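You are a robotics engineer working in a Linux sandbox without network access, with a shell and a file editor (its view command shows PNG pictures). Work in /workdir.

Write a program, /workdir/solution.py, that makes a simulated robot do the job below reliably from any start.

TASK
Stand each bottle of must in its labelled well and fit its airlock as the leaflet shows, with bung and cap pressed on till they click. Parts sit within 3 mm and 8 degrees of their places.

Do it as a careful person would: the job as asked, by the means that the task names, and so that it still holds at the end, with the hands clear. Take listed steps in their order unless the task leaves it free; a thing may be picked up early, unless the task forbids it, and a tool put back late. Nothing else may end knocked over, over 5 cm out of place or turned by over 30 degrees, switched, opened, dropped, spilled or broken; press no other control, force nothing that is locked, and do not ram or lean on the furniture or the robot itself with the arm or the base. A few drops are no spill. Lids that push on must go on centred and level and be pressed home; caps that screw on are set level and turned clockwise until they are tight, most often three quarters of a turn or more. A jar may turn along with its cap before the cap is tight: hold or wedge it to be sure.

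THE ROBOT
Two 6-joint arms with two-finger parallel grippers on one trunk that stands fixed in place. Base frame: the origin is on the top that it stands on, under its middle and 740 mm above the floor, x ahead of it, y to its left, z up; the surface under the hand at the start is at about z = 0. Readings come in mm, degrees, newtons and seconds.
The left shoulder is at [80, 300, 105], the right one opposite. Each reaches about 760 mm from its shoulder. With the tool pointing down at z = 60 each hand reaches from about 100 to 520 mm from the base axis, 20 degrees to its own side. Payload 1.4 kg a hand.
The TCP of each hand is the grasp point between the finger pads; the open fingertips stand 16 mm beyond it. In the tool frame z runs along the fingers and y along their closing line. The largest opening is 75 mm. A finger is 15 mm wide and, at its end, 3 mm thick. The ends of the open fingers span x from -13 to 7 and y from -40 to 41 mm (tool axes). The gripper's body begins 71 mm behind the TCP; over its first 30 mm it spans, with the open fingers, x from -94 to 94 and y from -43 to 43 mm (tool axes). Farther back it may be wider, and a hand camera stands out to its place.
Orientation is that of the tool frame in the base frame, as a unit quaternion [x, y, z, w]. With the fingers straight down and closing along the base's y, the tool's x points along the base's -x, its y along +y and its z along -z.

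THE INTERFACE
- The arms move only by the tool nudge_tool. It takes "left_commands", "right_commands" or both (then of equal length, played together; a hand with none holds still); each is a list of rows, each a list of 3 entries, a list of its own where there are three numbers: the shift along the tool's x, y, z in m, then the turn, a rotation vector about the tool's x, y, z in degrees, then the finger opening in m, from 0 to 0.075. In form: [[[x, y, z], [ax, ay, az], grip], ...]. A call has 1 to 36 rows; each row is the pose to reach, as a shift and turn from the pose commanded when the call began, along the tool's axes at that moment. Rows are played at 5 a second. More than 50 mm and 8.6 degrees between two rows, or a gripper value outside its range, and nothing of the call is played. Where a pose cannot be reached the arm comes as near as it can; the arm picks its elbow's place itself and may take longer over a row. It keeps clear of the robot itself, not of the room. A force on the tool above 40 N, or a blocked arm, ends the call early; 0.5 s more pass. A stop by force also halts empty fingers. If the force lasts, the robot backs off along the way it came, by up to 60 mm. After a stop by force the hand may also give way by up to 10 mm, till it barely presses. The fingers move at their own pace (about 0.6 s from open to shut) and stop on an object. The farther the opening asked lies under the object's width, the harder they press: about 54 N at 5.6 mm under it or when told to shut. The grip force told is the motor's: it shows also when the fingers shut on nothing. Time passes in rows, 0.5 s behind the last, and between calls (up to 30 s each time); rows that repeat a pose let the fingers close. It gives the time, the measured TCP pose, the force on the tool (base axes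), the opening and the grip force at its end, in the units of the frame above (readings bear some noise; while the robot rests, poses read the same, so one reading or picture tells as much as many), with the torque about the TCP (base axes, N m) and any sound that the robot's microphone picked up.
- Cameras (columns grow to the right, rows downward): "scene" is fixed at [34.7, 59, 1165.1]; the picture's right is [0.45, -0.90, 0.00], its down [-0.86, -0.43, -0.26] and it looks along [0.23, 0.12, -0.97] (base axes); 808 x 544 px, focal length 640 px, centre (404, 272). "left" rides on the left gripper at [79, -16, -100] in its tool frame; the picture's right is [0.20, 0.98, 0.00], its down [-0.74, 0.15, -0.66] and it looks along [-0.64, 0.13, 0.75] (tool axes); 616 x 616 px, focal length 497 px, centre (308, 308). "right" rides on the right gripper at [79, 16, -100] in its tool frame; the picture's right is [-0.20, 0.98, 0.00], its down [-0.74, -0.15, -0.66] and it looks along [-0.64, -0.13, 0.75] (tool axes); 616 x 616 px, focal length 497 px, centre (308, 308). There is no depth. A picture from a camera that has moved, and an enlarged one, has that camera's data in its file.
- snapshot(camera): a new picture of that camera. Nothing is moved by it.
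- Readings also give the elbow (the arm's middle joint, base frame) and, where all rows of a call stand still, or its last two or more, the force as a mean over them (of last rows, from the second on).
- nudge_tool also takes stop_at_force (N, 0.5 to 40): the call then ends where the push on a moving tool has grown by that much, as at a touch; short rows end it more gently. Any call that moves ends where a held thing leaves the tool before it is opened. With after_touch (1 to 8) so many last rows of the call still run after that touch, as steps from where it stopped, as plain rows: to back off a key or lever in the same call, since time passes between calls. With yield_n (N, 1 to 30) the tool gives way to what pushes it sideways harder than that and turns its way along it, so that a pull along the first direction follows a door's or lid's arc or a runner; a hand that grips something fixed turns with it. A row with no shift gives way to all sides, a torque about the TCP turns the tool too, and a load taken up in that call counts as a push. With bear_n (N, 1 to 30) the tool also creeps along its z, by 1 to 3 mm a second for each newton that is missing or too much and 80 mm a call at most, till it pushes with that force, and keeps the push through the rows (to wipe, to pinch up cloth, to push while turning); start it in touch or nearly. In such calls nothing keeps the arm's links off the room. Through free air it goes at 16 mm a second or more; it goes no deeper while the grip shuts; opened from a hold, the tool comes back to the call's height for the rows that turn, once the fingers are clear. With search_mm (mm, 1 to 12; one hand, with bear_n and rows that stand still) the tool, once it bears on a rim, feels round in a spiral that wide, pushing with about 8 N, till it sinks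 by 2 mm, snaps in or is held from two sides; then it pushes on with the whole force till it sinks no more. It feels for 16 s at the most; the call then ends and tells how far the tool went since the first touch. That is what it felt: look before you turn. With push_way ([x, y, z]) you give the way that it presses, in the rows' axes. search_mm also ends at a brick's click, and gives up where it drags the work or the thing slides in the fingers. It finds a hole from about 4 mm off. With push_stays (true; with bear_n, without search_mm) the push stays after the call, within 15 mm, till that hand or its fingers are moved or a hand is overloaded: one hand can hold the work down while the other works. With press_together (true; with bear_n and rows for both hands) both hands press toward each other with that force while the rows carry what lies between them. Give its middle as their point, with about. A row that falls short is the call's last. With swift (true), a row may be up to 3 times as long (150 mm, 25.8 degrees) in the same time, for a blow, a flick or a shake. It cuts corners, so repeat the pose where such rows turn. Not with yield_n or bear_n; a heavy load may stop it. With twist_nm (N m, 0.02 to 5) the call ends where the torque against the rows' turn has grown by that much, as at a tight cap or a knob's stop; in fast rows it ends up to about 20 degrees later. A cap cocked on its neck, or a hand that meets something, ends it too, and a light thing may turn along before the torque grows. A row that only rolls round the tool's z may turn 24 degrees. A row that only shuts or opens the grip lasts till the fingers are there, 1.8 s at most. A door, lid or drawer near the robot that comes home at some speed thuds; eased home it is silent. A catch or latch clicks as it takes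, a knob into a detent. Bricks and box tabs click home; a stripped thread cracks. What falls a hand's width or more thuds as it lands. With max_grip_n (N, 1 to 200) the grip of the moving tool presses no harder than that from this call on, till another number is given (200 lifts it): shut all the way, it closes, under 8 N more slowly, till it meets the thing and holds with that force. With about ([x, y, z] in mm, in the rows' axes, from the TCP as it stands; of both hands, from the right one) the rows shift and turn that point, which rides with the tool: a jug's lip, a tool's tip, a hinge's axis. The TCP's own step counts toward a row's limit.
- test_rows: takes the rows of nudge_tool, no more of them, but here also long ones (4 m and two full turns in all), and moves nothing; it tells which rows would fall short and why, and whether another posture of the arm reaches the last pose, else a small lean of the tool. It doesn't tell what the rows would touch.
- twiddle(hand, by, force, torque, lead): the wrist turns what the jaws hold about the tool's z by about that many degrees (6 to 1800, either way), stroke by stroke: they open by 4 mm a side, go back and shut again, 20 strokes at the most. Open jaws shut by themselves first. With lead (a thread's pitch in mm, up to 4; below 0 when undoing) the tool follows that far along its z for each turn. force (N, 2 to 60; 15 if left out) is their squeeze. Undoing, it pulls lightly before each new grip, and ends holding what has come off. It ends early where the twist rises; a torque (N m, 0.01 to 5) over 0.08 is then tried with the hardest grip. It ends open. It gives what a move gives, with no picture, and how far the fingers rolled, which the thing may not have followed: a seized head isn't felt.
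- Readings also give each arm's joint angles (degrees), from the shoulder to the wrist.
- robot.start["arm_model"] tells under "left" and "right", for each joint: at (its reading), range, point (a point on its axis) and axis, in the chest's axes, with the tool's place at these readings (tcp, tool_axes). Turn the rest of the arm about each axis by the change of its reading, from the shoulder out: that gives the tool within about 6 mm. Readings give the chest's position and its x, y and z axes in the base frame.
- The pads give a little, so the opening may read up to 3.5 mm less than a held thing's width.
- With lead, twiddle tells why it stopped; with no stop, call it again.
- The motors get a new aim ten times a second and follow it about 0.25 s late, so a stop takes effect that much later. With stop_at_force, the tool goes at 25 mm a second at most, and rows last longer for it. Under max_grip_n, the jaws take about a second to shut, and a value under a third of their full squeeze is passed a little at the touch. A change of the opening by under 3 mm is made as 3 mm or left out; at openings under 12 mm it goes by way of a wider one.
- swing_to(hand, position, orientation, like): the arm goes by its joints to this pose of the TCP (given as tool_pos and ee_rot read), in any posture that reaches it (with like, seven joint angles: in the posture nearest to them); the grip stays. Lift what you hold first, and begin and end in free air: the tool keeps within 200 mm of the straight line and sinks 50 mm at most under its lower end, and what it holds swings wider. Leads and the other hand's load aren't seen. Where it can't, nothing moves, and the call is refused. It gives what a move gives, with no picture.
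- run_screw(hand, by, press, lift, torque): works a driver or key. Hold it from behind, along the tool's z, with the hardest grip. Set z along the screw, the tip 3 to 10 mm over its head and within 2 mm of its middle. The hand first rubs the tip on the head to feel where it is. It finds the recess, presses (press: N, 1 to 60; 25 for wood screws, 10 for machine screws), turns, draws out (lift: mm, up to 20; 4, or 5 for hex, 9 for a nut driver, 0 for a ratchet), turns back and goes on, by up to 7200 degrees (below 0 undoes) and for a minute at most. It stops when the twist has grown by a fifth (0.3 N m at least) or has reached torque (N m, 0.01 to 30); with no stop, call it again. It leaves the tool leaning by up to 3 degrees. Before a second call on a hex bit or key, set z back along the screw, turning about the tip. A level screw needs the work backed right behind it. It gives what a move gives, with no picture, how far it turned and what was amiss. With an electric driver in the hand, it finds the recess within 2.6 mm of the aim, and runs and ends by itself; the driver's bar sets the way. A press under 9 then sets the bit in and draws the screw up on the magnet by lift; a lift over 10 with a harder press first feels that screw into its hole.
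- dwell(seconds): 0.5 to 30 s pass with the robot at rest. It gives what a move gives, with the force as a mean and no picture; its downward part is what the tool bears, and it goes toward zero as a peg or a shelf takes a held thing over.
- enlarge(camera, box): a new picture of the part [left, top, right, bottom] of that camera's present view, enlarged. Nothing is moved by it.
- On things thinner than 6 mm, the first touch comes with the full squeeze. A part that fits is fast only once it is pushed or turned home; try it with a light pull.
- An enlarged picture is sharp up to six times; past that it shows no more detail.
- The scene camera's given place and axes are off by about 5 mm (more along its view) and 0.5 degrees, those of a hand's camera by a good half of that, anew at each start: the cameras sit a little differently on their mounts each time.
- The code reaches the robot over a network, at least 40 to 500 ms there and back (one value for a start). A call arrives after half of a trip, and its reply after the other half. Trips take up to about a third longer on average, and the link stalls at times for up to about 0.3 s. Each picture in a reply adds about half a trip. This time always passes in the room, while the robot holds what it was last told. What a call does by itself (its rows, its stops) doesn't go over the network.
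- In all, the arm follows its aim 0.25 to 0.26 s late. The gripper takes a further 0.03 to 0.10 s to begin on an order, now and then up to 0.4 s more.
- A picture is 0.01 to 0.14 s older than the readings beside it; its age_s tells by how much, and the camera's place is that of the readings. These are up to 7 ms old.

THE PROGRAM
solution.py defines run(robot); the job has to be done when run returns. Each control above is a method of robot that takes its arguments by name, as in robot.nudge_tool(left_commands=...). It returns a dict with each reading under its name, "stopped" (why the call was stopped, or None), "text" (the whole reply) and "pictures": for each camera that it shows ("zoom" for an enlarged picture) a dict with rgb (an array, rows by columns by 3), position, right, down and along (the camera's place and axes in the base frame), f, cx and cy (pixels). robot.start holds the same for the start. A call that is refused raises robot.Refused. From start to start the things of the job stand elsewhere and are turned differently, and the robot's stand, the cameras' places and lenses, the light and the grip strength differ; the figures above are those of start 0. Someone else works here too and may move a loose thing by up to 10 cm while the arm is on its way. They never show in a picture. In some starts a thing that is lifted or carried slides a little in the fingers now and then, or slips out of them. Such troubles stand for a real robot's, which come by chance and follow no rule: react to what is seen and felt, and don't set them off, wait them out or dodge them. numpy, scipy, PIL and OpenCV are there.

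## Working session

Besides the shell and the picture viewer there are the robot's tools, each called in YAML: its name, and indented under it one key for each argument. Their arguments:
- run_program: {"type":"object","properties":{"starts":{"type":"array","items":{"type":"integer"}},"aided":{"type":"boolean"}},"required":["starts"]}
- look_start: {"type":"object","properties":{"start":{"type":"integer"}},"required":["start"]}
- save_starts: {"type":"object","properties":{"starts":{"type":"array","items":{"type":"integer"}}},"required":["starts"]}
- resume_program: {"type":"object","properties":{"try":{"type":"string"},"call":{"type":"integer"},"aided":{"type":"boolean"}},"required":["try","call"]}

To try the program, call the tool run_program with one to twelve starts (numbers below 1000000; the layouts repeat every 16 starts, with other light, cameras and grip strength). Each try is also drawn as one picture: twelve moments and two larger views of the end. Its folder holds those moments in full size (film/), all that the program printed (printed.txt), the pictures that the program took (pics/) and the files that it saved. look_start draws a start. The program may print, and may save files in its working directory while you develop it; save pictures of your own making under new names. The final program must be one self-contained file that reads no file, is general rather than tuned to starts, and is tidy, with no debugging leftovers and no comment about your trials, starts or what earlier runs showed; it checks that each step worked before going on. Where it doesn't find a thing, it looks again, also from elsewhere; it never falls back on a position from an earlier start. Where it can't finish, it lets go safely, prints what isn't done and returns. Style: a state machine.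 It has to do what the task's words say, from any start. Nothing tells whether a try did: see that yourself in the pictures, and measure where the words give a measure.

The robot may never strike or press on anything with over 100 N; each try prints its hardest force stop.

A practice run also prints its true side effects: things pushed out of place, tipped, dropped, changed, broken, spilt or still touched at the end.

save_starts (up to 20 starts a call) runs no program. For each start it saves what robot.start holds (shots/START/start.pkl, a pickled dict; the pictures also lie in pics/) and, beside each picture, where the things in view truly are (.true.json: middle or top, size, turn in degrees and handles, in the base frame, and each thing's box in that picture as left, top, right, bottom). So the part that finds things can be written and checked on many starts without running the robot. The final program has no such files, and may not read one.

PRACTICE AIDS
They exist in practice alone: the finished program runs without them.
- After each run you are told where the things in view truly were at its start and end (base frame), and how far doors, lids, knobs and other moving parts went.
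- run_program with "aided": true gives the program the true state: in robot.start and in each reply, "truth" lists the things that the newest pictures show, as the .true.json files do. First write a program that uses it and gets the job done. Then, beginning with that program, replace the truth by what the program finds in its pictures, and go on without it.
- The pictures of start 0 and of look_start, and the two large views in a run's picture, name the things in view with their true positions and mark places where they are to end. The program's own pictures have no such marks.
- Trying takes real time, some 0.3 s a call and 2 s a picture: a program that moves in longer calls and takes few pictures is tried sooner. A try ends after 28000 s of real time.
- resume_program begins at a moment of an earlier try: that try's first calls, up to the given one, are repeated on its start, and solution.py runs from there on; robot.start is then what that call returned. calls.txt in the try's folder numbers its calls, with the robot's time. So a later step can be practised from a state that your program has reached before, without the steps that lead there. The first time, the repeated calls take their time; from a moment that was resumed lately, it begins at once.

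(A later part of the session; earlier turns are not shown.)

```bash
cd /workdir && cat src/40_shapes.py src/50_vision.py
```

```text
# ---------------------------------------------------------------------------------------------
# What the things look like
# ---------------------------------------------------------------------------------------------

# A colour is a list of boxes in (lightness, redness, yellowness): logarithms of ratios to the
# colour of the table, which cancels the light and the camera's cast.
COLOURS = {
    "red": [((-1.6, 1.0), (0.28, 2.0), (-0.35, 0.45))],
    "scarlet": [((-0.3, 1.0), (0.25, 2.0), (-0.35, -0.01))],
    "orange": [((-0.4, 1.0), (0.28, 0.85), (0.01, 0.35))],
    "blue": [((-1.2, 1.0), (-1.2, -0.38), (-0.9, -0.32))],
    "white": [((0.08, 1.5), (-0.32, -0.075), (-0.3, -0.04))],
    "grey": [((-0.8, 1.5), (-0.32, -0.075), (-0.3, -0.04))],
    "wood": [((0.15, 0.95), (-0.07, 0.08), (0.085, 0.26))],
    "plum": [((-1.5, -0.45), (0.07, 0.6), (-0.5, 0.06))],
    "grape": [((-1.3, 0.1), (-0.5, -0.09), (0.15, 1.3))],
    "quince": [((-1.2, 0.1), (-0.03, 0.22), (0.28, 1.6))],
    "plum foam": [((-0.45, 0.8), (-0.2, -0.05), (-0.13, 0.035))],
    "grape foam": [((-0.5, 0.8), (-0.4, -0.14), (0.04, 0.4))],
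    "quince foam": [((-0.4, 0.8), (-0.135, -0.03), (0.08, 0.4))],
    "table": [((-0.5, 0.35), (-0.06, 0.06), (-0.07, 0.075))],
}
DOTS = {"plum": ((0.15, 2.0), (-2.0, 0.08)), "grape": ((-2.0, -0.07), (0.2, 3.0)), "quince": ((0.07, 0.7), (0.35, 3.0))}
SOFTNESS = np.array([0.2, 0.04, 0.04])


def arc(radius, z, first=-165, last=165, count=12):
    """Points on a level circle; the angle 0 lies along x."""
    angles = np.radians(np.linspace(first, last, count))
    return np.stack([radius * np.cos(angles), radius * np.sin(angles), np.full(count, float(z))], -1)


def rim(radius, low, high, margin):
    """Points just outside (or inside) the silhouette of an upright cylinder that is seen from -x."""
    r = radius + margin
    return np.vstack([arc(r, high + margin / 2, -90, 90, 9), arc(r, low - margin / 2, 90, 270, 9),
                      arc(r, (low + high) / 2, -90, 90, 2)])


def lattice(xs, ys, zs):
    return np.array(list(itertools.product(xs, ys, zs)), float)


class Lathe:
    """A turned solid about z. Its profile (radius, z) runs from the axis at the foot to that at the top."""

    def __init__(self, profile):
        self.profile = np.array(profile, float)
        steps = np.diff(self.profile, axis=0)
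        self.lengths = norm(steps)
        self.facing = unit(np.stack([steps[:, 1], -steps[:, 0]], -1))
        self.radius, self.top = self.profile.max(0)
        self.pivot = self.top / 2
        section = np.zeros((int(self.top * 10) + 5, int(self.radius * 10) + 5), np.uint8)
        cv2.fillPoly(section, [np.round(self.profile * 10 + [0, 2]).astype(np.int32)], 1)
        self.section = cv2.erode(section, np.ones((3, 3), np.uint8)) > 0

    def blocks(self, points, ways):
        """Whether the rays from these points run into the solid."""
        reach = np.arange(0.5, 2.6 * self.radius, max(0.5, self.radius / 30))
        spots = points[:, None] + ways[:, None] * reach[:, None]
        rows = np.clip(np.round(spots[..., 2] * 10 + 2).astype(int), 0, self.section.shape[0] - 1)
        columns = np.minimum(np.round(norm(spots[..., :2]) * 10).astype(int), self.section.shape[1] - 1)
        return self.section[rows, columns].any(1)

    def outline(self, eye, step):
        """Points and tangents of the edges that show from eye: limbs, rims and creases."""
        off, side = max(norm(eye[:2]), 1e-6), heading(eye)
        parts = []
        for k, ((r, z), (out, up)) in enumerate(zip(self.profile, self.facing)):
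            if k and r > 0.5:
                angles = np.linspace(-180, 180, max(8, int(6.3 * r / step)), endpoint=False)
                both = self.facing[k - 1:k + 1]
                seen = both[:, :1] * (off * np.cos(np.radians(angles)) - r) + both[:, 1:] * (eye[2] - z) > 0
                bend = np.linalg.det(both)
                shown = ((seen[0] ^ seen[1]) & (bend > 0)) | (seen.all(0) & (abs(bend) > 0.45))
                normal = unit(both.sum(0))
                local = np.array([[r, 0, z], [0, 1, 0], [normal[0], 0, normal[1]]])
                parts.append(local @ about(2, angles[shown] + side).swapaxes(1, 2))
            if out > 0.05 and self.lengths[k] > 1.5 and abs(r - up * (eye[2] - z) / out) < off:
                angle = np.degrees(np.arccos((r - up * (eye[2] - z) / out) / off))
                count = max(1, int(self.lengths[k] / step))
                local = np.tile([[r, 0, z], [-up, 0, out], [out, 0, up]], (count, 1, 1))
                local[:, 0] += local[:, 1] * self.lengths[k] * (np.arange(count)[:, None] + 0.5) / count
                parts += [local @ about(2, side + sign * angle).T for sign in (1, -1)]
        points, tangents, normals = np.concatenate(parts).swapaxes(0, 1)
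        free = ~self.blocks(points + 0.1 * normals, unit(eye - points))
        return points[free], tangents[free]

    def hulls(self):
        """Convex clouds of points that together make up the silhouette."""
        return [np.vstack([arc(r0, z0, count=16), arc(r1, z1, count=16)])
                for (r0, z0), (r1, z1) in zip(self.profile, self.profile[1:]) if z1 > z0]


class Clear:
    """Turned solids that show through one another."""

    def __init__(self, *solids):
        self.solids = solids
        self.radius, self.top = solids[0].radius, solids[0].top
        self.pivot = 0.75 * self.top
        self.hulls = solids[0].hulls

    def outline(self, eye, step):
        return [np.vstack(part) for part in zip(*(solid.outline(eye, step) for solid in self.solids))]


class Squeezed:
    """A turned solid that is pressed to a share of its width along y."""

    def __init__(self, solid, share):
        self.solid, self.scale = solid, np.array([1.0, share, 1.0])
        self.radius, self.top, self.pivot = solid.radius, solid.top, solid.pivot

    def outline(self, eye, step):
        return [part * self.scale for part in self.solid.outline(eye / self.scale, step)]

    def hulls(self):
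        return [cloud * self.scale for cloud in self.solid.hulls()]


class Portion:
    """The edges of a turned solid that lie above a height and outside a radius."""

    def __init__(self, solid, above=0.0, outside=0.0):
        self.solid, self.above, self.outside = solid, above, outside
        self.radius, self.top, self.pivot = solid.radius, solid.top, (above + solid.top) / 2
        self.hulls = solid.hulls

    def outline(self, eye, step):
        points, tangents = self.solid.outline(eye, step)
        kept = (points[:, 2] >= self.above) & (norm(points[:, :2]) >= self.outside)
        return points[kept], tangents[kept]


class Block:
    """A box on the table, long along x, with round wells in its top."""

    def __init__(self, size, wells=(), well_radius=0.0):
        self.size, self.wells, self.well_radius = np.array(size, float), wells, well_radius
        self.radius, self.top = norm(self.size[:2]) / 2, self.size[2]
        self.pivot = self.top

    def outline(self, eye, step):
        half, middle = self.size / 2, self.top / 2 * UP
        points, tangents = [], []
        for along, first, second in np.eye(3)[[[0, 1, 2], [1, 2, 0], [2, 0, 1]]]:
            for a, b in itertools.product((first, -first), (second, -second)):
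                centre = middle + (a + b) * half
                if max(a @ (eye - centre), b @ (eye - centre)) > 0 and (a + b)[2] >= 0:
                    spread = np.arange(step - along @ half, along @ half, 2 * step)
                    points.append(centre + spread[:, None] * along)
                    tangents.append(np.tile(along, (len(spread), 1)))
        for x in self.wells:
            circle = arc(1.0, 0.0, -177, 177, int(6.3 * self.well_radius / step))
            points.append(circle * self.well_radius + [x, 0, self.top])
            tangents.append(np.cross(UP, circle))
        return np.vstack(points), np.vstack(tangents)

    def hulls(self):
        x, y = self.size[:2] / 2
        return [lattice((-x, x), (-y, y), (0, self.top))]


BUNG = Lathe([(0, 0), (11.2, 0), (11.6, 16), (16, 16), (16, 27), (15, 28), (6.5, 28), (5, 26.5), (5, 8), (0, 8)])
CUP = Lathe([(0, 0), (4.6, 0), (4.6, 20.5), (17.2, 20.5), (17.2, 54.9), (16.2, 55.9), (14, 55.9), (14, 24),
             (4.6, 24), (4.6, 62.8), (3.4, 64), (0, 64)])
BELL = Lathe([(0, 0), (9.5, 0), (9.5, 31.6), (8, 33.1), (0, 33.1)])
CAP = Lathe([(0, 0), (20.6, 0), (20.6, 22.5), (19.1, 24), (0, 24)])
BOTTLE = Clear(Lathe([(0, 0), (28, 0), (30, 3), (30, 86), (28.4, 95), (23.4, 103), (18.4, 113), (15.5, 121),
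                      (15.5, 133.5), (16.55, 133.5), (16.55, 142), (13.3, 142), (13.3, 100), (0, 100)]),
               Lathe([(0, 4), (27.4, 4), (27.4, 88.3), (25.55, 92.3), (25.35, 92.3), (24.35, 97.5), (0, 97.5)]))
WELLS, WELL_FLOOR = (-96.0, 0.0, 96.0), 10.0
HOLDER = Block((288, 96, 38), WELLS, 32.5)
RACK = Block((202, 52, 8))
EASEL = Block((420, 193, 265))
FLAVOURS = ("plum", "grape", "quince")


def easel_face(across, up):
    """Points on the leaflet, which leans back; up runs from 0 at its foot to 1 at its top."""
    return np.array([[x, -96.5 + 150 * u, 265 * u] for x in across for u in up])


def label(well, side):
    """Points on the dot and on the paper of a well's label, if it is on the holder's side y = side * 48."""
    dot = lattice(28.5 + np.array([-3, 0, 3]), [48], (15.5, 18.5, 21.5))
    return [points * [side, side, 1] + [well, 0, 0] for points in (dot, lattice(range(-34, 20, 6), [48], (8.5, 28.5)))]


def bottle_probes(flavour):
    return [(arc(18, 96.5, -110, 110, 10), f"{flavour} foam", 0.5),
            (np.vstack([arc(25, z, 115, 245, 5) for z in (12, 24, 72, 84)]), flavour, 0.5),
            (rim(30, 0, 90, 5), f"{flavour} foam", -0.5), (rim(30, 0, 90, 5), flavour, -0.5)]


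@dataclass(frozen=True, eq=False)
class Kind:
    """Probes are (points, colour, weight). Those of a round thing are given as seen from -x."""
    name: str
    shape: object
    count: int
    probes: list
    yaws: tuple = ()
    rest: Pose = field(default_factory=lambda: Pose(np.zeros(3)))


KINDS = {kind.name: kind for kind in [
    Kind("leaflet", EASEL, 1,
         [(easel_face(range(-195, 196, 39), (0.04, 0.25, 0.5, 0.75, 0.96)), "white", 1.0),
          (np.vstack([easel_face(range(-195, 196, 26), (-0.05, 1.05)),
                      easel_face((-224, 224), np.linspace(0, 1, 10))]), "white", -1.0)], tuple(range(-120, -59, 4))),
    Kind("holder", HOLDER, 1,
         [(np.vstack([lattice(range(-135, 136, 30), (-41, 41), [38]), lattice((-137, -48, 48, 137), (-20, 0, 20), [38])]),
           "wood", 1.0),
          (np.vstack([lattice(range(-135, 136, 30), (-56, 56), [38]), lattice((-152, 152), range(-40, 41, 20), [38])]),
           "wood", -1.0)], tuple(range(0, 180, 4))),
    Kind("rack", RACK, 1,
         [(lattice(range(-95, 96, 19), (-19, 19), [8]), "wood", 1.0),
          (np.vstack([lattice(range(-95, 96, 19), (-35, 35), [8]), lattice((-110, 110), range(-20, 21, 10), [8])]),
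           "wood", -1.0)], tuple(range(0, 180, 6))),
    *[Kind(flavour, BOTTLE, 1, bottle_probes(flavour)) for flavour in FLAVOURS],
    Kind("bung", BUNG, 3, [(arc(11, 28), "orange", 0.6), (rim(16, 16, 28, -3), "red", 0.4),
                           (rim(16, 6, 28, 3), "red", -1.0)]),
    Kind("cup", CUP, 3, [(arc(15.4, 55.9, count=16), "white", 0.6), (rim(17.2, 20.5, 55.9, -3), "grey", 0.4),
                         (arc(10, 55.9), "white", -0.3), (rim(17.2, 20.5, 55.9, 3.5), "grey", -1.0)]),
    Kind("bell", BELL, 3, [(rim(9.5, 0, 33, -3), "blue", 1.0), (rim(9.5, 0, 33, 3), "blue", -1.0)]),
    Kind("cap", CAP, 3, [(np.vstack([arc(6, 24, count=4), arc(15, 24)]), "scarlet", 0.6),
                         (rim(20.6, 0, 24, -3), "red", 0.4), (rim(20.6, 0, 24, 3), "red", -1.0)]),
]}
LYING = {kind.name: kind for kind in [
    Kind("cup", CUP, 3,
         [(lattice((-7, 0, 7, 14, 20), (-8, 0, 8), [28]), "white", 0.75),
          (lattice((-29, -25, -21), [0], [17.2]), "grey", 0.25),
          (np.vstack([lattice((-7, 6, 19), (-24, 24), [17.2]), lattice((-28, 36), (-12, 12), [17.2]),
                      lattice([41], [0], [17.2])]), "grey", -1.6)],
         tuple(range(0, 360, 10)), Pose(np.array([-32.0, 0.0, 17.2]), about(1, 90.0))),
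]}
PART_KINDS = [KINDS[name] for name in ("bung", "cup", "bell", "cap")] + list(LYING.values())


# ---------------------------------------------------------------------------------------------
# Finding things in pictures
# ---------------------------------------------------------------------------------------------

def camera_pose(picture):
    u, _, vt = np.linalg.svd(np.array([picture["right"], picture["down"], picture["along"]], float).T)
    return Pose(np.array(picture["position"], float), u @ vt)


def tone(rgb, reference):
    """Lightness, redness and yellowness against a reference colour."""
    logs = np.log((rgb + 10) / (reference + 10)).astype(np.float32)
    return logs @ np.array([[1 / 3, 1, 0], [1 / 3, -1, 1], [1 / 3, 0, -1]], np.float32)


class Lens:
    """A pinhole camera: its pose, focal length, centre and picture size."""

    def __init__(self, eye, focal, centre, size):
        self.eye, self.focal, self.centre, self.size = eye, focal, np.array(centre), np.array(size)

    def project(self, points):
        local = self.eye.local(points)
        return self.centre + self.focal * local[..., :2] / np.maximum(local[..., 2:], 1e-3)

    def scale(self, point):
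        """Pixels for each mm at a point."""
        return self.focal / max(self.eye.local(point)[2], 1.0)

    def inside(self, pixels, margin=2):
        return ((pixels >= margin) & (pixels <= self.size - 1 - margin)).all(-1)


class View(Lens):
    """A picture, with a mask of the parts of it that are hidden by something in front."""

    def __init__(self, picture, eye=None):
        super().__init__(eye or camera_pose(picture), picture["f"], (picture["cx"] - 0.5, picture["cy"] - 0.5),
                         picture["rgb"].shape[1::-1])
        self.rgb = cv2.GaussianBlur(picture["rgb"].astype(np.float32), (0, 0), 0.8)
        self.hidden = np.zeros(self.rgb.shape[:2], np.uint8)
        self.tint = None
        self.doubt = np.array([8, 8, 0.5, 0.3, 0.3, 8])
        self.maps = {}

    def lookup(self, image, pixels):
        spots = np.clip(pixels + 0.5, 0, self.size - 1).astype(int)
        return image[spots[..., 1], spots[..., 0]]

    def shows(self, pixels):
        return self.inside(pixels) & (self.lookup(self.hidden, pixels) == 0)

    def hide(self, hulls, margin=1.0):
        """Masks the convex hulls of these clouds of points, widened by margin (mm)."""
        for cloud in hulls:
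            cloud = cloud[self.eye.local(cloud)[:, 2] > 15]
            if len(cloud) > 2:
                hull = cv2.convexHull(np.clip(self.project(cloud), -9999, 9999).round().astype(np.int32))
                cv2.fillConvexPoly(self.hidden, hull, 1)
                width = int(2 * margin * self.scale(cloud.mean(0)))
                cv2.polylines(self.hidden, [hull], True, 1, min(max(width, 1), 200))

    def hide_balls(self, balls, margin):
        for ball in balls:
            if self.eye.local(ball[:3])[2] > 60:
                cv2.circle(self.hidden, self.project(ball[:3]).astype(int).tolist(),
                           int(1.1 * (ball[3] + margin) * self.scale(ball[:3])), 1, -1)

    def table_colour(self):
        pixels = self.project(lattice(range(100, 600, 10), range(-400, 410, 10), [0]))
        pixels = pixels[self.shows(pixels)]
        return np.median(self.lookup(self.rgb, pixels) if len(pixels) > 50 else self.rgb.reshape(-1, 3), 0)

    def likeness(self, colour):
        """How well each pixel matches a colour, from 0 to 1."""
        if not self.maps:
            self.maps["tone"] = cv2.split(tone(self.rgb, self.tint))
        if colour not in self.maps:
            depths = [np.min([np.minimum(channel - low, high - channel) / np.float32(soft)
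                              for channel, (low, high), soft in zip(self.maps["tone"], box, SOFTNESS)], 0)
                      for box in COLOURS[colour]]
            self.maps[colour] = np.clip(np.max(depths, 0) + 0.5, 0, 1)
        return self.maps[colour]

    def ridges(self, pixels, normals, reach):
        """The contrast of the edges met from -reach to reach pixels along each normal, and where they lie."""
        steps = np.arange(-reach - 2.0, reach + 3.0)
        sideways = normals[:, ::-1] * [-1, 1]
        profile = 0.0
        for side in (-1.5, 1.5, 0.0):
            spots = ((pixels + side * sideways)[:, None] + normals[:, None] * steps[:, None]).astype(np.float32)
            profile = profile + cv2.remap(self.rgb, spots, None, cv2.INTER_LINEAR, borderMode=cv2.BORDER_REPLICATE) / 3
        slope = norm(profile[:, 2:] - profile[:, :-2]) / 2
        before, here, after = slope[:, :-2], slope[:, 1:-1], slope[:, 2:]
        contrast = here / (profile[:, 2:-2].mean(2) + 40) * ((here >= before) & (here > after))
        bend = np.minimum(before - 2 * here + after, -1e-6)
        return contrast * self.shows(spots[:, 2:-2]), steps[2:-2] + np.clip(0.5 * (before - after) / bend, -0.5, 0.5)

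    def edges(self, pixels, normals, reach):
        """Offset along each normal to the best edge within about reach pixels, and its contrast."""
        contrast, offsets = self.ridges(pixels, normals, int(reach) + 2)
        best = (np.sqrt(np.minimum(contrast, 0.2)) * np.exp(-0.5 * (offsets / reach) ** 2)).argmax(1)
        return offsets[np.arange(len(best)), best], contrast[np.arange(len(best)), best]


def agreement(view, probes, origins, yaws):
    """How well the colours fit a thing at each of these places, and what share of it is in sight."""
    turns = about(2, yaws).swapaxes(1, 2)
    score, sight = 0.0, 1.0
    for points, colour, weight in probes:
        pixels = view.project(origins[:, None] + points @ turns)
        shown = view.shows(pixels)
        total = (view.lookup(view.likeness(colour), pixels) * shown).sum(1)
        score = score + weight * (total + (0.0 if weight > 0 else 0.5)) / (shown.sum(1) + 0.5)
        if weight > 0:
            sight = np.minimum(sight, shown.mean(1))
    return score, sight


def scan(view, kind, origins, least=0.3, most=6):
    """The best places among origins for a thing of this kind, as (score, pose)."""
    points, colour, _ = kind.probes[0]
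    if kind.yaws:
        middle = view.project(origins + points.mean(0)[2] * UP)
        width = int(0.4 * kind.shape.radius * view.scale(origins.mean(0))) + 1 if len(origins) else 1
        nearby = cv2.blur(view.likeness(colour) * (view.hidden == 0), (width, width))
        origins = origins[view.inside(middle) & (view.lookup(nearby, middle) > 0.15)]
        origins, yaws = np.repeat(origins, len(kind.yaws), 0), np.tile(kind.yaws, len(origins))
    else:
        yaws = heading((origins - view.eye.pos).T)
    for count in (3, 9):
        rough, _ = agreement(view, [(points[::max(1, len(points) // count)], colour, 1.0)], origins, yaws)
        origins, yaws = origins[rough > 0.25], yaws[rough > 0.25]
    score, sight = agreement(view, kind.probes, origins, yaws)
    score = score * np.clip(2.5 * sight - 0.8, 0, 1)
    found = []
    while len(found) < most and len(score) and score.max() > least:
        best = score.argmax()
        found.append((score[best], Pose(origins[best], about(2, yaws[best]))))
        score[norm(origins - origins[best]) < 1.6 * kind.shape.radius] = 0.0
    return found


@dataclass
class Fit:
    """A fitted pose; support is the share of its outline in sight that lies on edges."""
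    pose: Pose
    support: float
    sight: float


def traced(view, shape, pose, step):
    """The outline of a shape in a view: its points, their pixels and the normals in the picture."""
    points, tangents = shape.outline(pose.local(view.eye.pos), step)
    pixels = view.project(pose.apply(points))
    along = unit(view.project(pose.apply(points + 0.1 * tangents)) - pixels)
    return pose.apply(points), pixels, along[:, ::-1] * [1, -1]


class Trace:
    """The part of a shape's outline that is in sight, and how it moves across its normals (pixels)
    for each mm and degree that the shape moves."""

    def __init__(self, view, shape, pose, spacing):
        self.pose, self.centre = pose, pose.along(shape.pivot)
        self.scale = view.scale(self.centre)
        points, pixels, normals = traced(view, shape, pose, max(spacing / self.scale, shape.radius / 25))
        shown = view.shows(pixels)
        self.sight, self.count = shown.mean(), shown.sum()
        points, self.pixels, self.normals = points[shown], pixels[shown], normals[shown]
        outward = ((self.pixels - view.centre) * self.normals).sum(1, keepdims=True)
        pull = np.hstack([view.focal * self.normals, -outward]) / view.eye.local(points)[:, 2:] @ view.eye.rot.T
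        self.slopes = np.hstack([pull, np.radians(np.cross(points - self.centre, pull))])

    def since(self, start):
        return np.concatenate([self.centre - (start @ self.pose.inverse()).apply(self.centre),
                               turn_vector(self.pose.rot @ start.rot.T)])

    def moved(self, change):
        return self.pose.turned(turn(change[3:]), self.centre).shifted(change[:3])


def fit(view, shape, pose, doubt, reaches=(3.0, 2.0, 1.2, 0.8, 0.5, 0.4), prior=None):
    """Pulls a shape's outline onto the edges. doubt: how far it may lie (mm, degrees) from prior."""
    prior, stiffness = prior or pose, np.diag(1 / np.square(doubt))
    for reach in reaches:
        trace = Trace(view, shape, pose, 2.5)
        if trace.count < 12:
            return Fit(pose, 0.0, trace.sight)
        width = max(reach * trace.scale, 2.0)
        offsets, contrast = view.edges(trace.pixels, trace.normals, width)
        change, noise, slopes = np.zeros(6), width / 4, trace.slopes
        for _ in range(5):
            miss = offsets - slopes @ change
            weights = np.clip(contrast / 0.03, 0, 1) ** 2 / (1 + (miss / noise) ** 2) / (3 * noise) ** 2
            change = np.linalg.solve(slopes.T * weights @ slopes + stiffness,
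                                     slopes.T @ (weights * offsets) - stiffness @ trace.since(prior))
        pose = trace.moved(change)
    met = abs(offsets - slopes @ change) < max(1.0, 0.2 * trace.scale)
    return Fit(pose, np.mean(met & (contrast > 0.015)), trace.sight)


def anneal(view, shape, pose, doubt):
    """The pose within doubt whose outline meets most edges, found by a cooling swarm of guesses."""
    trace = Trace(view, shape, pose, 6.0)
    if trace.count < 12:
        return pose
    random = np.random.default_rng(0)
    doubt, slopes = np.array(doubt, np.float32), trace.slopes.astype(np.float32)
    scatter = np.sqrt(np.square(slopes * doubt).sum(1).mean())
    reach = int(min(3 * scatter + 3, 120))
    contrast, _ = view.ridges(trace.pixels, trace.normals, reach)
    strength = np.clip((contrast - 0.008) / 0.04, 0, 1).astype(np.float32) ** 0.7
    rows = np.arange(trace.count) * strength.shape[1] + reach
    swarm = random.standard_normal((4000, 6), np.float32) * doubt
    for blur in np.geomspace(max(scatter / 4, 1.5), max(0.15 * trace.scale, 0.8), 6):
        near = np.arange(-int(2.5 * blur), int(2.5 * blur) + 1)
        soft = np.exp(grey_dilation(np.log(strength + 1e-4), structure=-0.5 * (near[None] / blur) ** 2))
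        score = soft.ravel()[rows + np.clip(np.rint(swarm @ slopes.T), -reach, reach).astype(int)].mean(1)
        score -= 0.006 * np.square(swarm / doubt).sum(1)
        elite = swarm[np.argsort(-score)[:60]]
        spread = np.linalg.cholesky(np.linalg.inv(slopes.T @ slopes / trace.count * 8 / blur ** 2 + np.diag(4 / doubt ** 2)))
        swarm = np.vstack([elite, np.repeat(elite, 20, 0) + random.standard_normal((1200, 6)) @ spread.T]).astype(np.float32)
    return trace.moved(elite[0].astype(float))


@dataclass(eq=False)
class Thing:
    name: str
    pose: Pose
    quality: float = 1.0

    @property
    def shape(self):
        return KINDS[self.name].shape

    @property
    def middle(self):
        return self.pose.along(self.shape.top / 2)

    @property
    def lying(self):
        return self.pose.axis[2] < 0.7

    def hulls(self):
        return [self.pose.apply(cloud) for cloud in self.shape.hulls()]


def judged(view, kind, place):
    """The thing at a place that a scan found, rated by its colours, its edges and the table round it."""
    pose = place @ kind.rest
    score, sight = agreement(view, kind.probes, place.pos[None], np.array([heading(place.rot[:, 0])]))
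    quality = score[0] * np.clip(2.5 * sight[0] - 0.8, 0, 1)
    if kind.shape is not EASEL and quality > 0.2:
        result = fit(view, kind.shape, pose, view.doubt)
        ground = view.project(pose.along(kind.shape.top / 2) * [1, 1, 0] + arc(kind.shape.radius + 22, 0, count=24))
        table = view.lookup(view.likeness("table"), ground)[view.shows(ground)]
        quality *= min(0.2 + result.support, 1.0) * min(0.3 + 2.5 * table.sum() / (len(table) + 1), 1.0)
        quality *= 0.6 + 0.4 * len(table) / len(ground)
        pose = result.pose
    return Thing(kind.name, pose, quality)


def detect(view, kinds, origins, least=0.3):
    """The things of these kinds in a view, best first. Each hides its pixels from those that follow."""
    options = [(judged(view, kind, place), kind, place) for kind in kinds for _, place in scan(view, kind, origins)]
    hidden, things = view.hidden.copy(), []
    for thing, kind, place in sorted(options, key=lambda option: -option[0].quality):
        if things and thing.quality > least / 2:
            thing = judged(view, kind, place)
        if thing.quality > least:
            things.append(thing)
            view.hide(thing.hulls(), 1.5)
    view.hidden = hidden
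    return things


def likely_shifts(view, shape, pose, spread, count):
    """The shifts across the line of sight, up to spread (mm), that lay most of an outline on edges."""
    scale = view.scale(pose.along(shape.pivot))
    _, pixels, normals = traced(view, shape, pose, max(5 / scale, shape.radius / 20))
    step = spread * scale / 12
    shifts = lattice(np.arange(-12, 13), np.arange(-12, 13), [0])[:, :2] * step
    soft = cv2.GaussianBlur(view.rgb, (0, 0), 0.5 * step)
    spots = pixels + shifts[:, None]
    inner, outer = (view.lookup(soft, spots + way * max(step, 1.5) * normals) for way in (-1, 1))
    shown = view.shows(spots)
    contrast = np.minimum(norm(inner - outer) / ((inner + outer).mean(-1) / 2 + 40), 0.3) ** 0.5
    score = (contrast * shown).sum(1) / (shown.sum(1) + 0.1 * len(pixels) + 1)
    score *= 1 - 0.15 * (norm(shifts) / (spread * scale)) ** 2
    for _ in range(count):
        shift = shifts[score.argmax()]
        score[norm(shifts - shift) < 4 * step] = 0.0
        yield view.eye.rot[:, :2] @ shift / scale


def locate(view, shape, pose, spread, lean=2.0):
    """Fits a shape that lies within about spread (mm) and lean (degrees) of pose."""
    local = min(spread / 2, 0.12 * shape.radius + 1)
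    starts = [pose]
    if spread > 2 * local:
        starts += [pose.shifted(shift) for shift in likely_shifts(view, shape, pose, spread, 4)]
    results = []
    for start in starts:
        for share in (1.0, 0.5):
            start = anneal(view, shape, start, share * np.repeat([local, lean], 3))
        results.append(fit(view, shape, start, np.repeat([spread, lean], 3), (1.0, 0.7, 0.5, 0.4, 0.3), pose))
    return max(results, key=lambda result: result.support * min(result.sight / 0.2, 1.0)
               - 0.03 * (norm(result.pose.along(shape.pivot) - pose.along(shape.pivot)) / spread) ** 2)


def track(view, shape, pose, spread=4.0, lean=1.5):
    """Fits a shape that should lie close to pose, but may have slid."""
    near, far = (locate(view, shape, pose, scale * spread, scale * lean) for scale in (1, 3))
    return far if far.support > near.support + 0.06 else near


def flavour_of(view, pose):
    """The must whose colours fit the bottle at pose best."""
    yaw = np.array([heading(pose.pos - view.eye.pos)])
    foot = pose.along(90) - 90 * UP
    return max(FLAVOURS, key=lambda flavour: agreement(view, KINDS[flavour].probes[:2], foot[None], yaw)[0])


def read_labels(view, holder):
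    """The wells by flavour, as far as the dots on their labels show."""
    eye = holder.local(view.eye.pos) - 18 * UP
    side, wells = np.sign(eye[1]), {}
    for well in WELLS:
        dot, paper = (view.project(holder.apply(points)) for points in label(well, side))
        if abs(eye[1]) - 48 < 0.25 * norm(eye) or not view.shows(dot).all() or view.shows(paper).mean() < 0.4:
            continue
        shade = tone(*(np.median(view.lookup(view.rgb, pixels[view.shows(pixels)]), 0) for pixels in (dot, paper)))
        for flavour, box in DOTS.items():
            if shade[0] < -0.15 and all(low < value < high for value, (low, high) in zip(shade[1:], box)):
                if flavour in wells:
                    return {}
                wells[flavour] = well
    return wells
```

```bash
cd /workdir && cat src/60_cameras.py src/70_plan.py src/75_grasp.py
```

```text
class Fingers:
    """The edges of both open fingers as the hand's camera sees them, in tool axes."""

    OUTER = np.array([[8.2, 1.7, 14.0], [8.8, 6.6, -15.2], [10.2, 21.2, -52.0]])
    INNER = np.array([[6.3, 0.0, 15.0], [-4.0, 0.0, 15.0], [-16.3, -0.2, 0.5], [-44.0, 1.5, -32.0]])
    radius, pivot = 50.0, 0.0

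    def __init__(self, opening):
        self.opening = opening

    def both(self, points):
        return [(points + [0, self.opening / 2, 0]) * [1, sign, 1] for sign in (1, -1)]

    def outline(self, eye, step):
        """Tangents run so that the picture's normals point from the fingers into the open."""
        points, tangents = [], []
        for line, sense in ((self.OUTER[:2], 1), (self.INNER, -1)):
            for corners, sign in zip(self.both(line), (sense, -sense)):
                for a, b in zip(corners, corners[1:]):
                    points.append(a + np.linspace(0.08, 0.85, 10)[:, None] * (b - a))
                    tangents.append(np.tile(sign * unit(b - a), (10, 1)))
        return np.vstack(points), np.vstack(tangents)

    def hulls(self):
        tip = np.vstack([self.OUTER[:2], self.INNER[:3], [[-29, 0, -15], [-29, 6.6, -15], [8.8, 0, -15]]])
        root = np.vstack([tip[[1, 5, 6, 7]], lattice((-70, 11), (0, 27), (-62, -72))])
        return self.both(tip) + self.both(root) + [lattice((-90, 8), (-75, 75), (-58, -90))]


class HandCamera:
    """A hand's camera. Its views are placed by the arm's readings, so what it measures relative to
    the tool is exact even where the readings are off."""

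    def __init__(self, arm):
        picture = arm.link.picture(arm.hand)
        self.arm = arm
        self.told = self.mount = arm.pose.inverse() @ camera_pose(picture)
        self.optics = picture["f"], (picture["cx"] - 0.5, picture["cy"] - 0.5), picture["rgb"].shape[1::-1]
        self.tint = None

    def lens(self, tool):
        return Lens(tool @ self.mount, *self.optics)

    def frame(self, points):
        """The square part of the picture that holds these points."""
        lens = self.lens(self.arm.pose)
        pixels = np.clip(lens.project(points), 0, lens.size)
        side = int(np.clip(np.ptp(pixels, axis=0).max(), lens.size[0] / 6 + 1, lens.size[0]))
        corner = np.clip((pixels.max(0) + pixels.min(0) - side) / 2, 0, lens.size - side).astype(int)
        return [*corner, *(corner + side)] if side < 0.9 * lens.size[0] else None

    def look(self, points=None):
        picture = self.arm.link.picture(self.arm.hand, None if points is None else self.frame(points))
        tool = camera_pose(picture) @ self.told.inverse()
        view = View(picture, tool @ self.mount)
        view.tool, view.tint = tool, self.tint
        view.doubt = np.array([10, 10, 8, 3, 3, 8])
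        view.hide([tool.apply(cloud) for cloud in Fingers(self.arm.opening).hulls()], 0.7)
        return view

    def calibrate(self):
        """Finds how the camera sits on its mount from the outline of the open fingers."""
        view = View(self.arm.link.picture(self.arm.hand), self.told)
        fingers = Fingers(self.arm.opening)
        points, _, normals = traced(view, fingers, Pose(np.zeros(3)), 1.0)
        shifts = lattice(np.arange(-9, 9.1, 1.5), np.arange(-9, 9.1, 1.0), np.arange(-9, 9.1, 1.5))
        pixels = view.project(points + shifts[:, None])
        light = cv2.GaussianBlur(np.log(view.rgb.mean(2) + 20), (0, 0), 2.0)
        contrast = (view.lookup(light, pixels + 3 * normals) - view.lookup(light, pixels - 3 * normals)).mean(1)
        guess = Pose(shifts[(contrast - 0.001 * norm(shifts) ** 2).argmax()])
        result = fit(view, fingers, guess, [3, 3, 3, 0.1, 0.1, 0.1], (1.5, 1.0, 0.7, 0.5))
        if result.support > 0.6:
            self.mount = result.pose.inverse() @ self.told
        return result.support > 0.6


# ---------------------------------------------------------------------------------------------
# Finding room for the arms
# ---------------------------------------------------------------------------------------------

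REST = np.array([0.0, -30.0, 85.0, -10.0, 90.0, 0.0])
MAST = beads([0, 0, 20, 55], [-60, 0, 700, 40], 14)
TRANSIT_GAP = 28.0


def base_balls(hand):
    return beads([*arm_root(hand)[:2], 25, 42], [*arm_root(hand), 48], 3)


def arm_balls(hand, q, every=1):
    """The balls of an arm and its open hand; every thins the hand's out."""
    return np.column_stack(body_balls(hand, q, hand_balls(hand, WIDE_OPEN)[::every]))


def balls_of(shape, pose):
    """A row of balls that covers a turned shape."""
    if shape is BOTTLE:
        balls = np.vstack([beads([0, 0, 22, 36], [0, 0, 80, 34], 3), [[0, 0, 128, 20]]])
    else:
        end = min(shape.top / 2, 0.8 * shape.radius)
        balls = beads([0, 0, end, 1.1 * shape.radius], [0, 0, shape.top - end, 1.1 * shape.radius], 3)
    return np.hstack([pose.apply(balls[:, :3]), balls[:, 3:]])


class Room:
    """The obstacles for one arm: things, the table, the walls, the mast and the other arm."""

    def __init__(self, hand, things, other_balls, sides, offset):
        """offset: how far the arm's readings lie off the map."""
        self.hand, self.sides, self.offset = hand, sides, offset
        self.balls = np.vstack([MAST, base_balls(OTHER[hand]), other_balls + [0, 0, 0, 4]])
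        self.blocks = [thing for thing in things if isinstance(thing.shape, Block)]
        posts = [[0.0, 0.0, 50.0, 40.0]]
        for thing in things:
            if thing.shape is RACK:
                posts += [[*thing.pose.apply([x, 0, 0])[:2], 13, 30] for x in (-70, 0, 70)]
            elif thing in self.blocks:
                continue
            elif thing.lying:
                posts += [[x, y, r, z + r] for x, y, z, r in balls_of(thing.shape, thing.pose)]
            elif thing.shape is BOTTLE:
                posts += [[*thing.middle[:2], r, thing.pose.pos[2] + top] for r, top in ((30, 102), (17, 142))]
            else:
                posts.append([*thing.middle[:2], thing.shape.radius, thing.pose.pos[2] + thing.shape.top])
        self.posts = np.array(posts, float)

    def distances(self, centres):
        """From each point to the nearest obstacle other than the table."""
        centres = centres - self.offset
        x, y, z = (centres[..., k, None].astype(np.float32) for k in range(3))
        px, py, radius, top = self.posts.T.astype(np.float32)
        out, up = np.hypot(x - px, y - py) - radius, z - top
        nearest = np.where(np.minimum(out, up) > 0, np.hypot(out, up), np.maximum(out, up)).min(-1)
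        bx, by, bz, radius = self.balls.T.astype(np.float32)
        nearest = np.minimum(nearest, (np.sqrt((x - bx) ** 2 + (y - by) ** 2 + (z - bz) ** 2) - radius).min(-1))
        for thing in self.blocks:
            local = thing.pose.local(centres)
            over = abs(local) - thing.shape.size * [0.5, 0.5, 1.0]
            distance = norm(np.maximum(over, 0)) + np.minimum(over.max(-1), 0)
            if thing.shape is EASEL:
                foot, top = easel_face([0], (0, 1))
                distance = np.maximum(distance, (local - foot) @ np.cross([1, 0, 0], unit(top - foot)))
            nearest = np.minimum(nearest, distance)
        return np.minimum(nearest, np.minimum(self.sides[1] - centres[..., 1], centres[..., 1] - self.sides[0]))

    def gap(self, q, tool_balls, low=False):
        """The least gap round an arm for joint angles (..., 6); low lets fingers and load near the table."""
        centres, radii = body_balls(self.hand, q, tool_balls)
        floor = centres[..., 2] - self.offset[2] - radii + 4
        if low:
            floor[..., :FINGER_BALLS] += 22 * (tool_balls[:FINGER_BALLS, 2] > -25)
            floor[..., HAND_BALLS:len(tool_balls)] = np.inf
        gaps = np.minimum(self.distances(centres) - radii, floor).min(-1)
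        count, upper = len(tool_balls), slice(len(tool_balls), len(tool_balls) + 5)
        base = base_balls(self.hand)
        own = np.concatenate([np.broadcast_to(base[:, :3], centres.shape[:-2] + (3, 3)), centres[..., upper, :]], -2)
        apart = norm(centres[..., :count, None, :] - own[..., None, :, :]) - radii[:count, None]
        return np.minimum(gaps, (apart - np.concatenate([base[:, 3], radii[upper]])).min((-1, -2)))

    def open_to(self, eyes, points):
        """Whether each of the points (n, 3) is in plain sight of each of the eyes (..., 3)."""
        shares = np.linspace(0.06, 0.9, 9)[:, None, None]
        return (self.distances(points + shares * (eyes[..., None, None, :] - points)) > 0).all(-2)


def wrist_offset(hand, q):
    """How far ahead of the arm's first axis its wrist lies; the arm is hard to steer near zero."""
    pivot, wrist = links(hand, q)[2]
    ahead = about(2, -SIDE[hand] * q[..., 0])[..., 0]
    return ((pivot + WRIST * wrist[..., 2] - arm_root(hand)) * ahead).sum(-1)


def usable(hand, q, room=3.0):
    return (joint_room(q) > room) & (np.nan_to_num(wrist_offset(hand, q)) > 48)


def between(start, goal, step=3.0):
    return np.linspace(start, goal, int(abs(goal - start).max() / step) + 2)


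def route(room, start, goal, tool_balls, upright=None):
    """Joint corners from start to goal through free air (a lazily checked road map), or None.
    upright: a direction in tool axes that has to keep pointing up."""
    hand, random = room.hand, np.random.default_rng(0)
    ends = [forward(hand, q) for q in (start, goal)]
    end_gaps = [room.gap(q, tool_balls) for q in (start, goal)]

    def free(q):
        pos, rot = links(hand, q)[3]
        wanted = np.min([np.minimum(gap - 3 + 0.2 * norm(pos - end.pos), TRANSIT_GAP)
                         for end, gap in zip(ends, end_gaps)], 0)
        fine = (room.gap(q, tool_balls) > wanted) & (wrist_offset(hand, q) > 40)
        return fine if upright is None else fine & ((rot @ upright)[:, 2] > np.cos(np.radians(14)))

    count = 500
    bearing, far = random.uniform(-110, 110, count), random.uniform(170, 520, count)
    spots = arm_root(hand) + (level(bearing) * far).T + UP * random.uniform(60, 330, (count, 1))
    if upright is None:
        turns = tool_rot(bearing + random.normal(0, 15, count), random.uniform(25, 90, count))
    else:
        turns = tool_rot(bearing + random.normal(0, 20, count), np.degrees(np.arctan2(-upright[0], -upright[2])))
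    nodes = [inverse(hand, spots, turns)]
    for end in ends:
        inward = unit((arm_root(hand) - end.pos) * [1, 1, 0])
        moves = lattice((-40, 0, 40, 90), [0], (30, 60, 100, 150, 200))
        nodes.insert(0, inverse(hand, end.pos + moves[:, :1] * inward + moves * UP, np.tile(end.rot, (len(moves), 1, 1))))
    nodes = np.vstack(nodes)
    nodes = nodes[usable(hand, nodes)]
    nodes = np.vstack([start, goal, nodes[free(nodes)][:160]])
    lengths = norm((nodes[:, None] - nodes) * [1.5, 1.2, 1, 0.6, 0.5, 0.3]) + 8
    checked = set()
    for _ in range(600):
        total, previous = dijkstra(lengths, indices=1, return_predecessors=True)
        if np.isinf(total[0]):
            return None
        path = [0]
        while path[-1] != 1:
            path.append(previous[path[-1]])
        for a, b in zip(path, path[1:]):
            if (a, b) not in checked and not free(between(nodes[a], nodes[b])).all():
                lengths[a, b] = lengths[b, a] = 0.0
                break
            checked.add((a, b))
        else:
            return nodes[path]
    return None


def timed(corners, speed):
    """Rows along the corners that ease in and out at each; speed is in degrees a row."""
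    rows = []
    for start, goal in zip(corners, corners[1:]):
        count = int(1.3 * (abs(goal - start) * [1.2, 1.2, 1.2, 0.8, 0.7, 0.7]).max() / speed) + 2
        share = np.arange(1, count + 1) / count
        rows += list(start + (share - 0.6 * np.sin(2 * np.pi * share) / (2 * np.pi))[:, None] * (goal - start))
    return np.array(rows)


def viewpoints(room, camera, points, rises, facing=None, lowest=0.0):
    """Joint angles from which a hand's camera sees most of the points, best first, each with its rating.
    rises: the range of the camera's elevation; facing: the normal of the face on which the points lie;
    lowest: the least height of the tool."""
    random, count = np.random.default_rng(1), 12000
    bearing = random.uniform(-180, 180, count) if facing is None else heading(facing) + random.uniform(-75, 75, count)
    rise = random.uniform(*rises, count)
    rot = tool_rot(bearing + 180, 90 - rise) @ about(2, random.uniform(-180, 180, count))
    away, far = -rot[:, :, 2], random.uniform(260, 450, count)
    rot = rot @ about(1, random.uniform(12, 28, count))
    eyes = points.mean(0) + far[:, None] * away
    tcp = eyes - rot @ camera.mount.pos
    q = inverse(room.hand, tcp, rot)
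    fine = np.flatnonzero(usable(room.hand, q, 6.0) & (tcp[:, 2] > lowest))[:500]
    fine = fine[room.gap(q[fine], hand_balls(room.hand, WIDE_OPEN)) > 35]
    q, eyes, rot = q[fine], eyes[fine], rot[fine]
    lens = camera.lens(Pose(np.zeros(3)))
    pixels = lens.project((points - eyes[:, None]) @ rot + camera.mount.pos)
    seen = lens.inside(pixels, 30) & (pixels[..., 1] < lens.project(FINGERTIP)[1] - 20) & room.open_to(eyes, points)
    squareness = 1.0 if facing is None else np.clip(away[fine] @ facing / 0.55, 0, 1)
    rating = seen.mean(1) * squareness - far[fine] / 4000 - (abs(q[:, 5]) + abs(q[:, 4] - 90)) / 2000
    return [(rating[k], q[k]) for k in np.argsort(-rating)]


# ---------------------------------------------------------------------------------------------
# The pieces, and the ways in which a hand can meet them
# ---------------------------------------------------------------------------------------------

@dataclass(frozen=True, eq=False)
class Piece:
    """How a piece is held and how it sits on what is below it."""
    shape: object
    pad: tuple              # the point of the pads (tool x, z) that holds it
    height: float           # the place on its axis that lies there
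    width: float
    squeeze: float          # N
    seat: float             # its foot's height over the bottle's foot
    entry: float            # how far over its seat it first meets the piece below
    clear: float            # how far over its seat it passes everything below
    shown: object           # what shows of it when it is seated
    below: object           # what shows of the piece below
    weight: float = 0.1     # N
    clicks: bool = False
    play: bool = False      # it sits with play, so the hand has to centre it

    @property
    def opening(self):
        return self.width + 18.0

    def grip(self, tilt):
        """Its pose in tool axes when its axis and the fingers make this angle."""
        rot = tool_rot(0.0, tilt).T
        return Pose(np.array([self.pad[0], 0.0, self.pad[1]]) - self.height * rot[:, 2], rot)


STEPS = ("bottle", "bung", "cup", "bell", "cap")
PIECES = {
    **dict.fromkeys(FLAVOURS, Piece(BOTTLE, (-3, 3), 137, 33, 60, 0, 28, 28, Portion(BOTTLE, 40), HOLDER,
                                    weight=4.5, play=True)),
    "bung": Piece(BUNG, (0, 12), 25.5, 32, 25, 126, 16, 16, Portion(BUNG), BOTTLE, clicks=True),
    "cup": Piece(CUP, (-2, 6), 43, 34, 25, 134, 20, 20, Portion(CUP, 20), BUNG),
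    "bell": Piece(BELL, (0, 12), 29.5, 19, 20, 168.3, 30, 30, Portion(BELL, 20), Portion(CUP, 20), play=True),
    "cap": Piece(CAP, (-1, 9), 16.5, 41, 25, 182, 8, 20, Portion(CAP), Portion(CUP, 20, 10), clicks=True),
}
TILTS = np.arange(-56, 141, 7)
SPINS = np.arange(-180.0, 180.0, 7.5)
STAND_OFF, RETREAT, LEEWAY = 80.0, 38.0, 20.0

# The tool's ways from a stance: (up, back along the fingers, gap needed there).
PICK_MOVES = ((0, 0, 2), (0, 30, 4), (45, 0, 4), (0, STAND_OFF, 12))


def fit_moves(piece):
    return (0, 0, 3), (0, RETREAT, 4), (piece.clear + 5, 0, 4), (piece.clear + LEEWAY, 0, 10)


def backed(tool, distance):
    return tool.shifted(-distance * tool.axis)


@dataclass
class Stance:
    """The tool's pose when a hand holds a piece at some place, and how awkward that is."""
    hand: str
    tilt: float
    tool: Pose
    cost: float


def stances(room, piece, part, moves, tilts=TILTS, spins=SPINS):
    """The best stance for each tilt at which the hand can meet a piece, by (hand, tilt)."""
    hand, moves = room.hand, np.array(moves, float)
    grips = [piece.grip(tilt).inverse() for tilt in tilts]
    spun = part.rot @ about(2, spins)
    pos = np.vstack([part.pos + room.offset + spun @ grip.pos for grip in grips])
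    rot = np.vstack([spun @ grip.rot for grip in grips])
    shifts = moves[:, 0, None, None] * UP - moves[:, 1, None, None] * rot[..., 2]
    q = inverse(hand, pos + shifts, np.broadcast_to(rot, shifts.shape + (3,)))
    fine = usable(hand, q, 1.5).all(0) & (abs(rot[:, 2, 1]) < 0.15) & (rot[:, 2, 2] < 0.2)
    if not fine.any():
        return {}
    q, pos, rot, tilt = q[:, fine], pos[fine], rot[fine], np.repeat(tilts, len(spins))[fine]
    spare = (room.gap(q, hand_balls(hand, piece.opening), low=True) - moves[:, 2:]).min(0)
    eyes = (pos + shifts[[0, -1]][:, fine]) + rot @ hand_balls(hand, 0)[-1, :3]
    heights = np.linspace(max(piece.height - 45, 4), piece.shape.top, 3)
    hidden = 1 - room.open_to(eyes, part.along(heights[:, None]) + room.offset).mean((0, 2))
    cost = ((np.maximum(16 - spare, 0) / 5) ** 2 + (np.maximum(16 - joint_room(q).min(0), 0) / 6) ** 2 + 8 * hidden
            + (np.maximum(90 - wrist_offset(hand, q).min(0), 0) / 25) ** 2 + ((q[0, :, 4] - 90) / 35) ** 2
            + (q[0, :, 5] / 70) ** 2 + (rot[:, 2, 1] / 0.1) ** 2)
    found = {}
    for k in np.argsort(-cost):
        if spare[k] > 0:
            found[hand, tilt[k]] = Stance(hand, tilt[k], Pose(pos[k], rot[k]), cost[k])
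    return found
```

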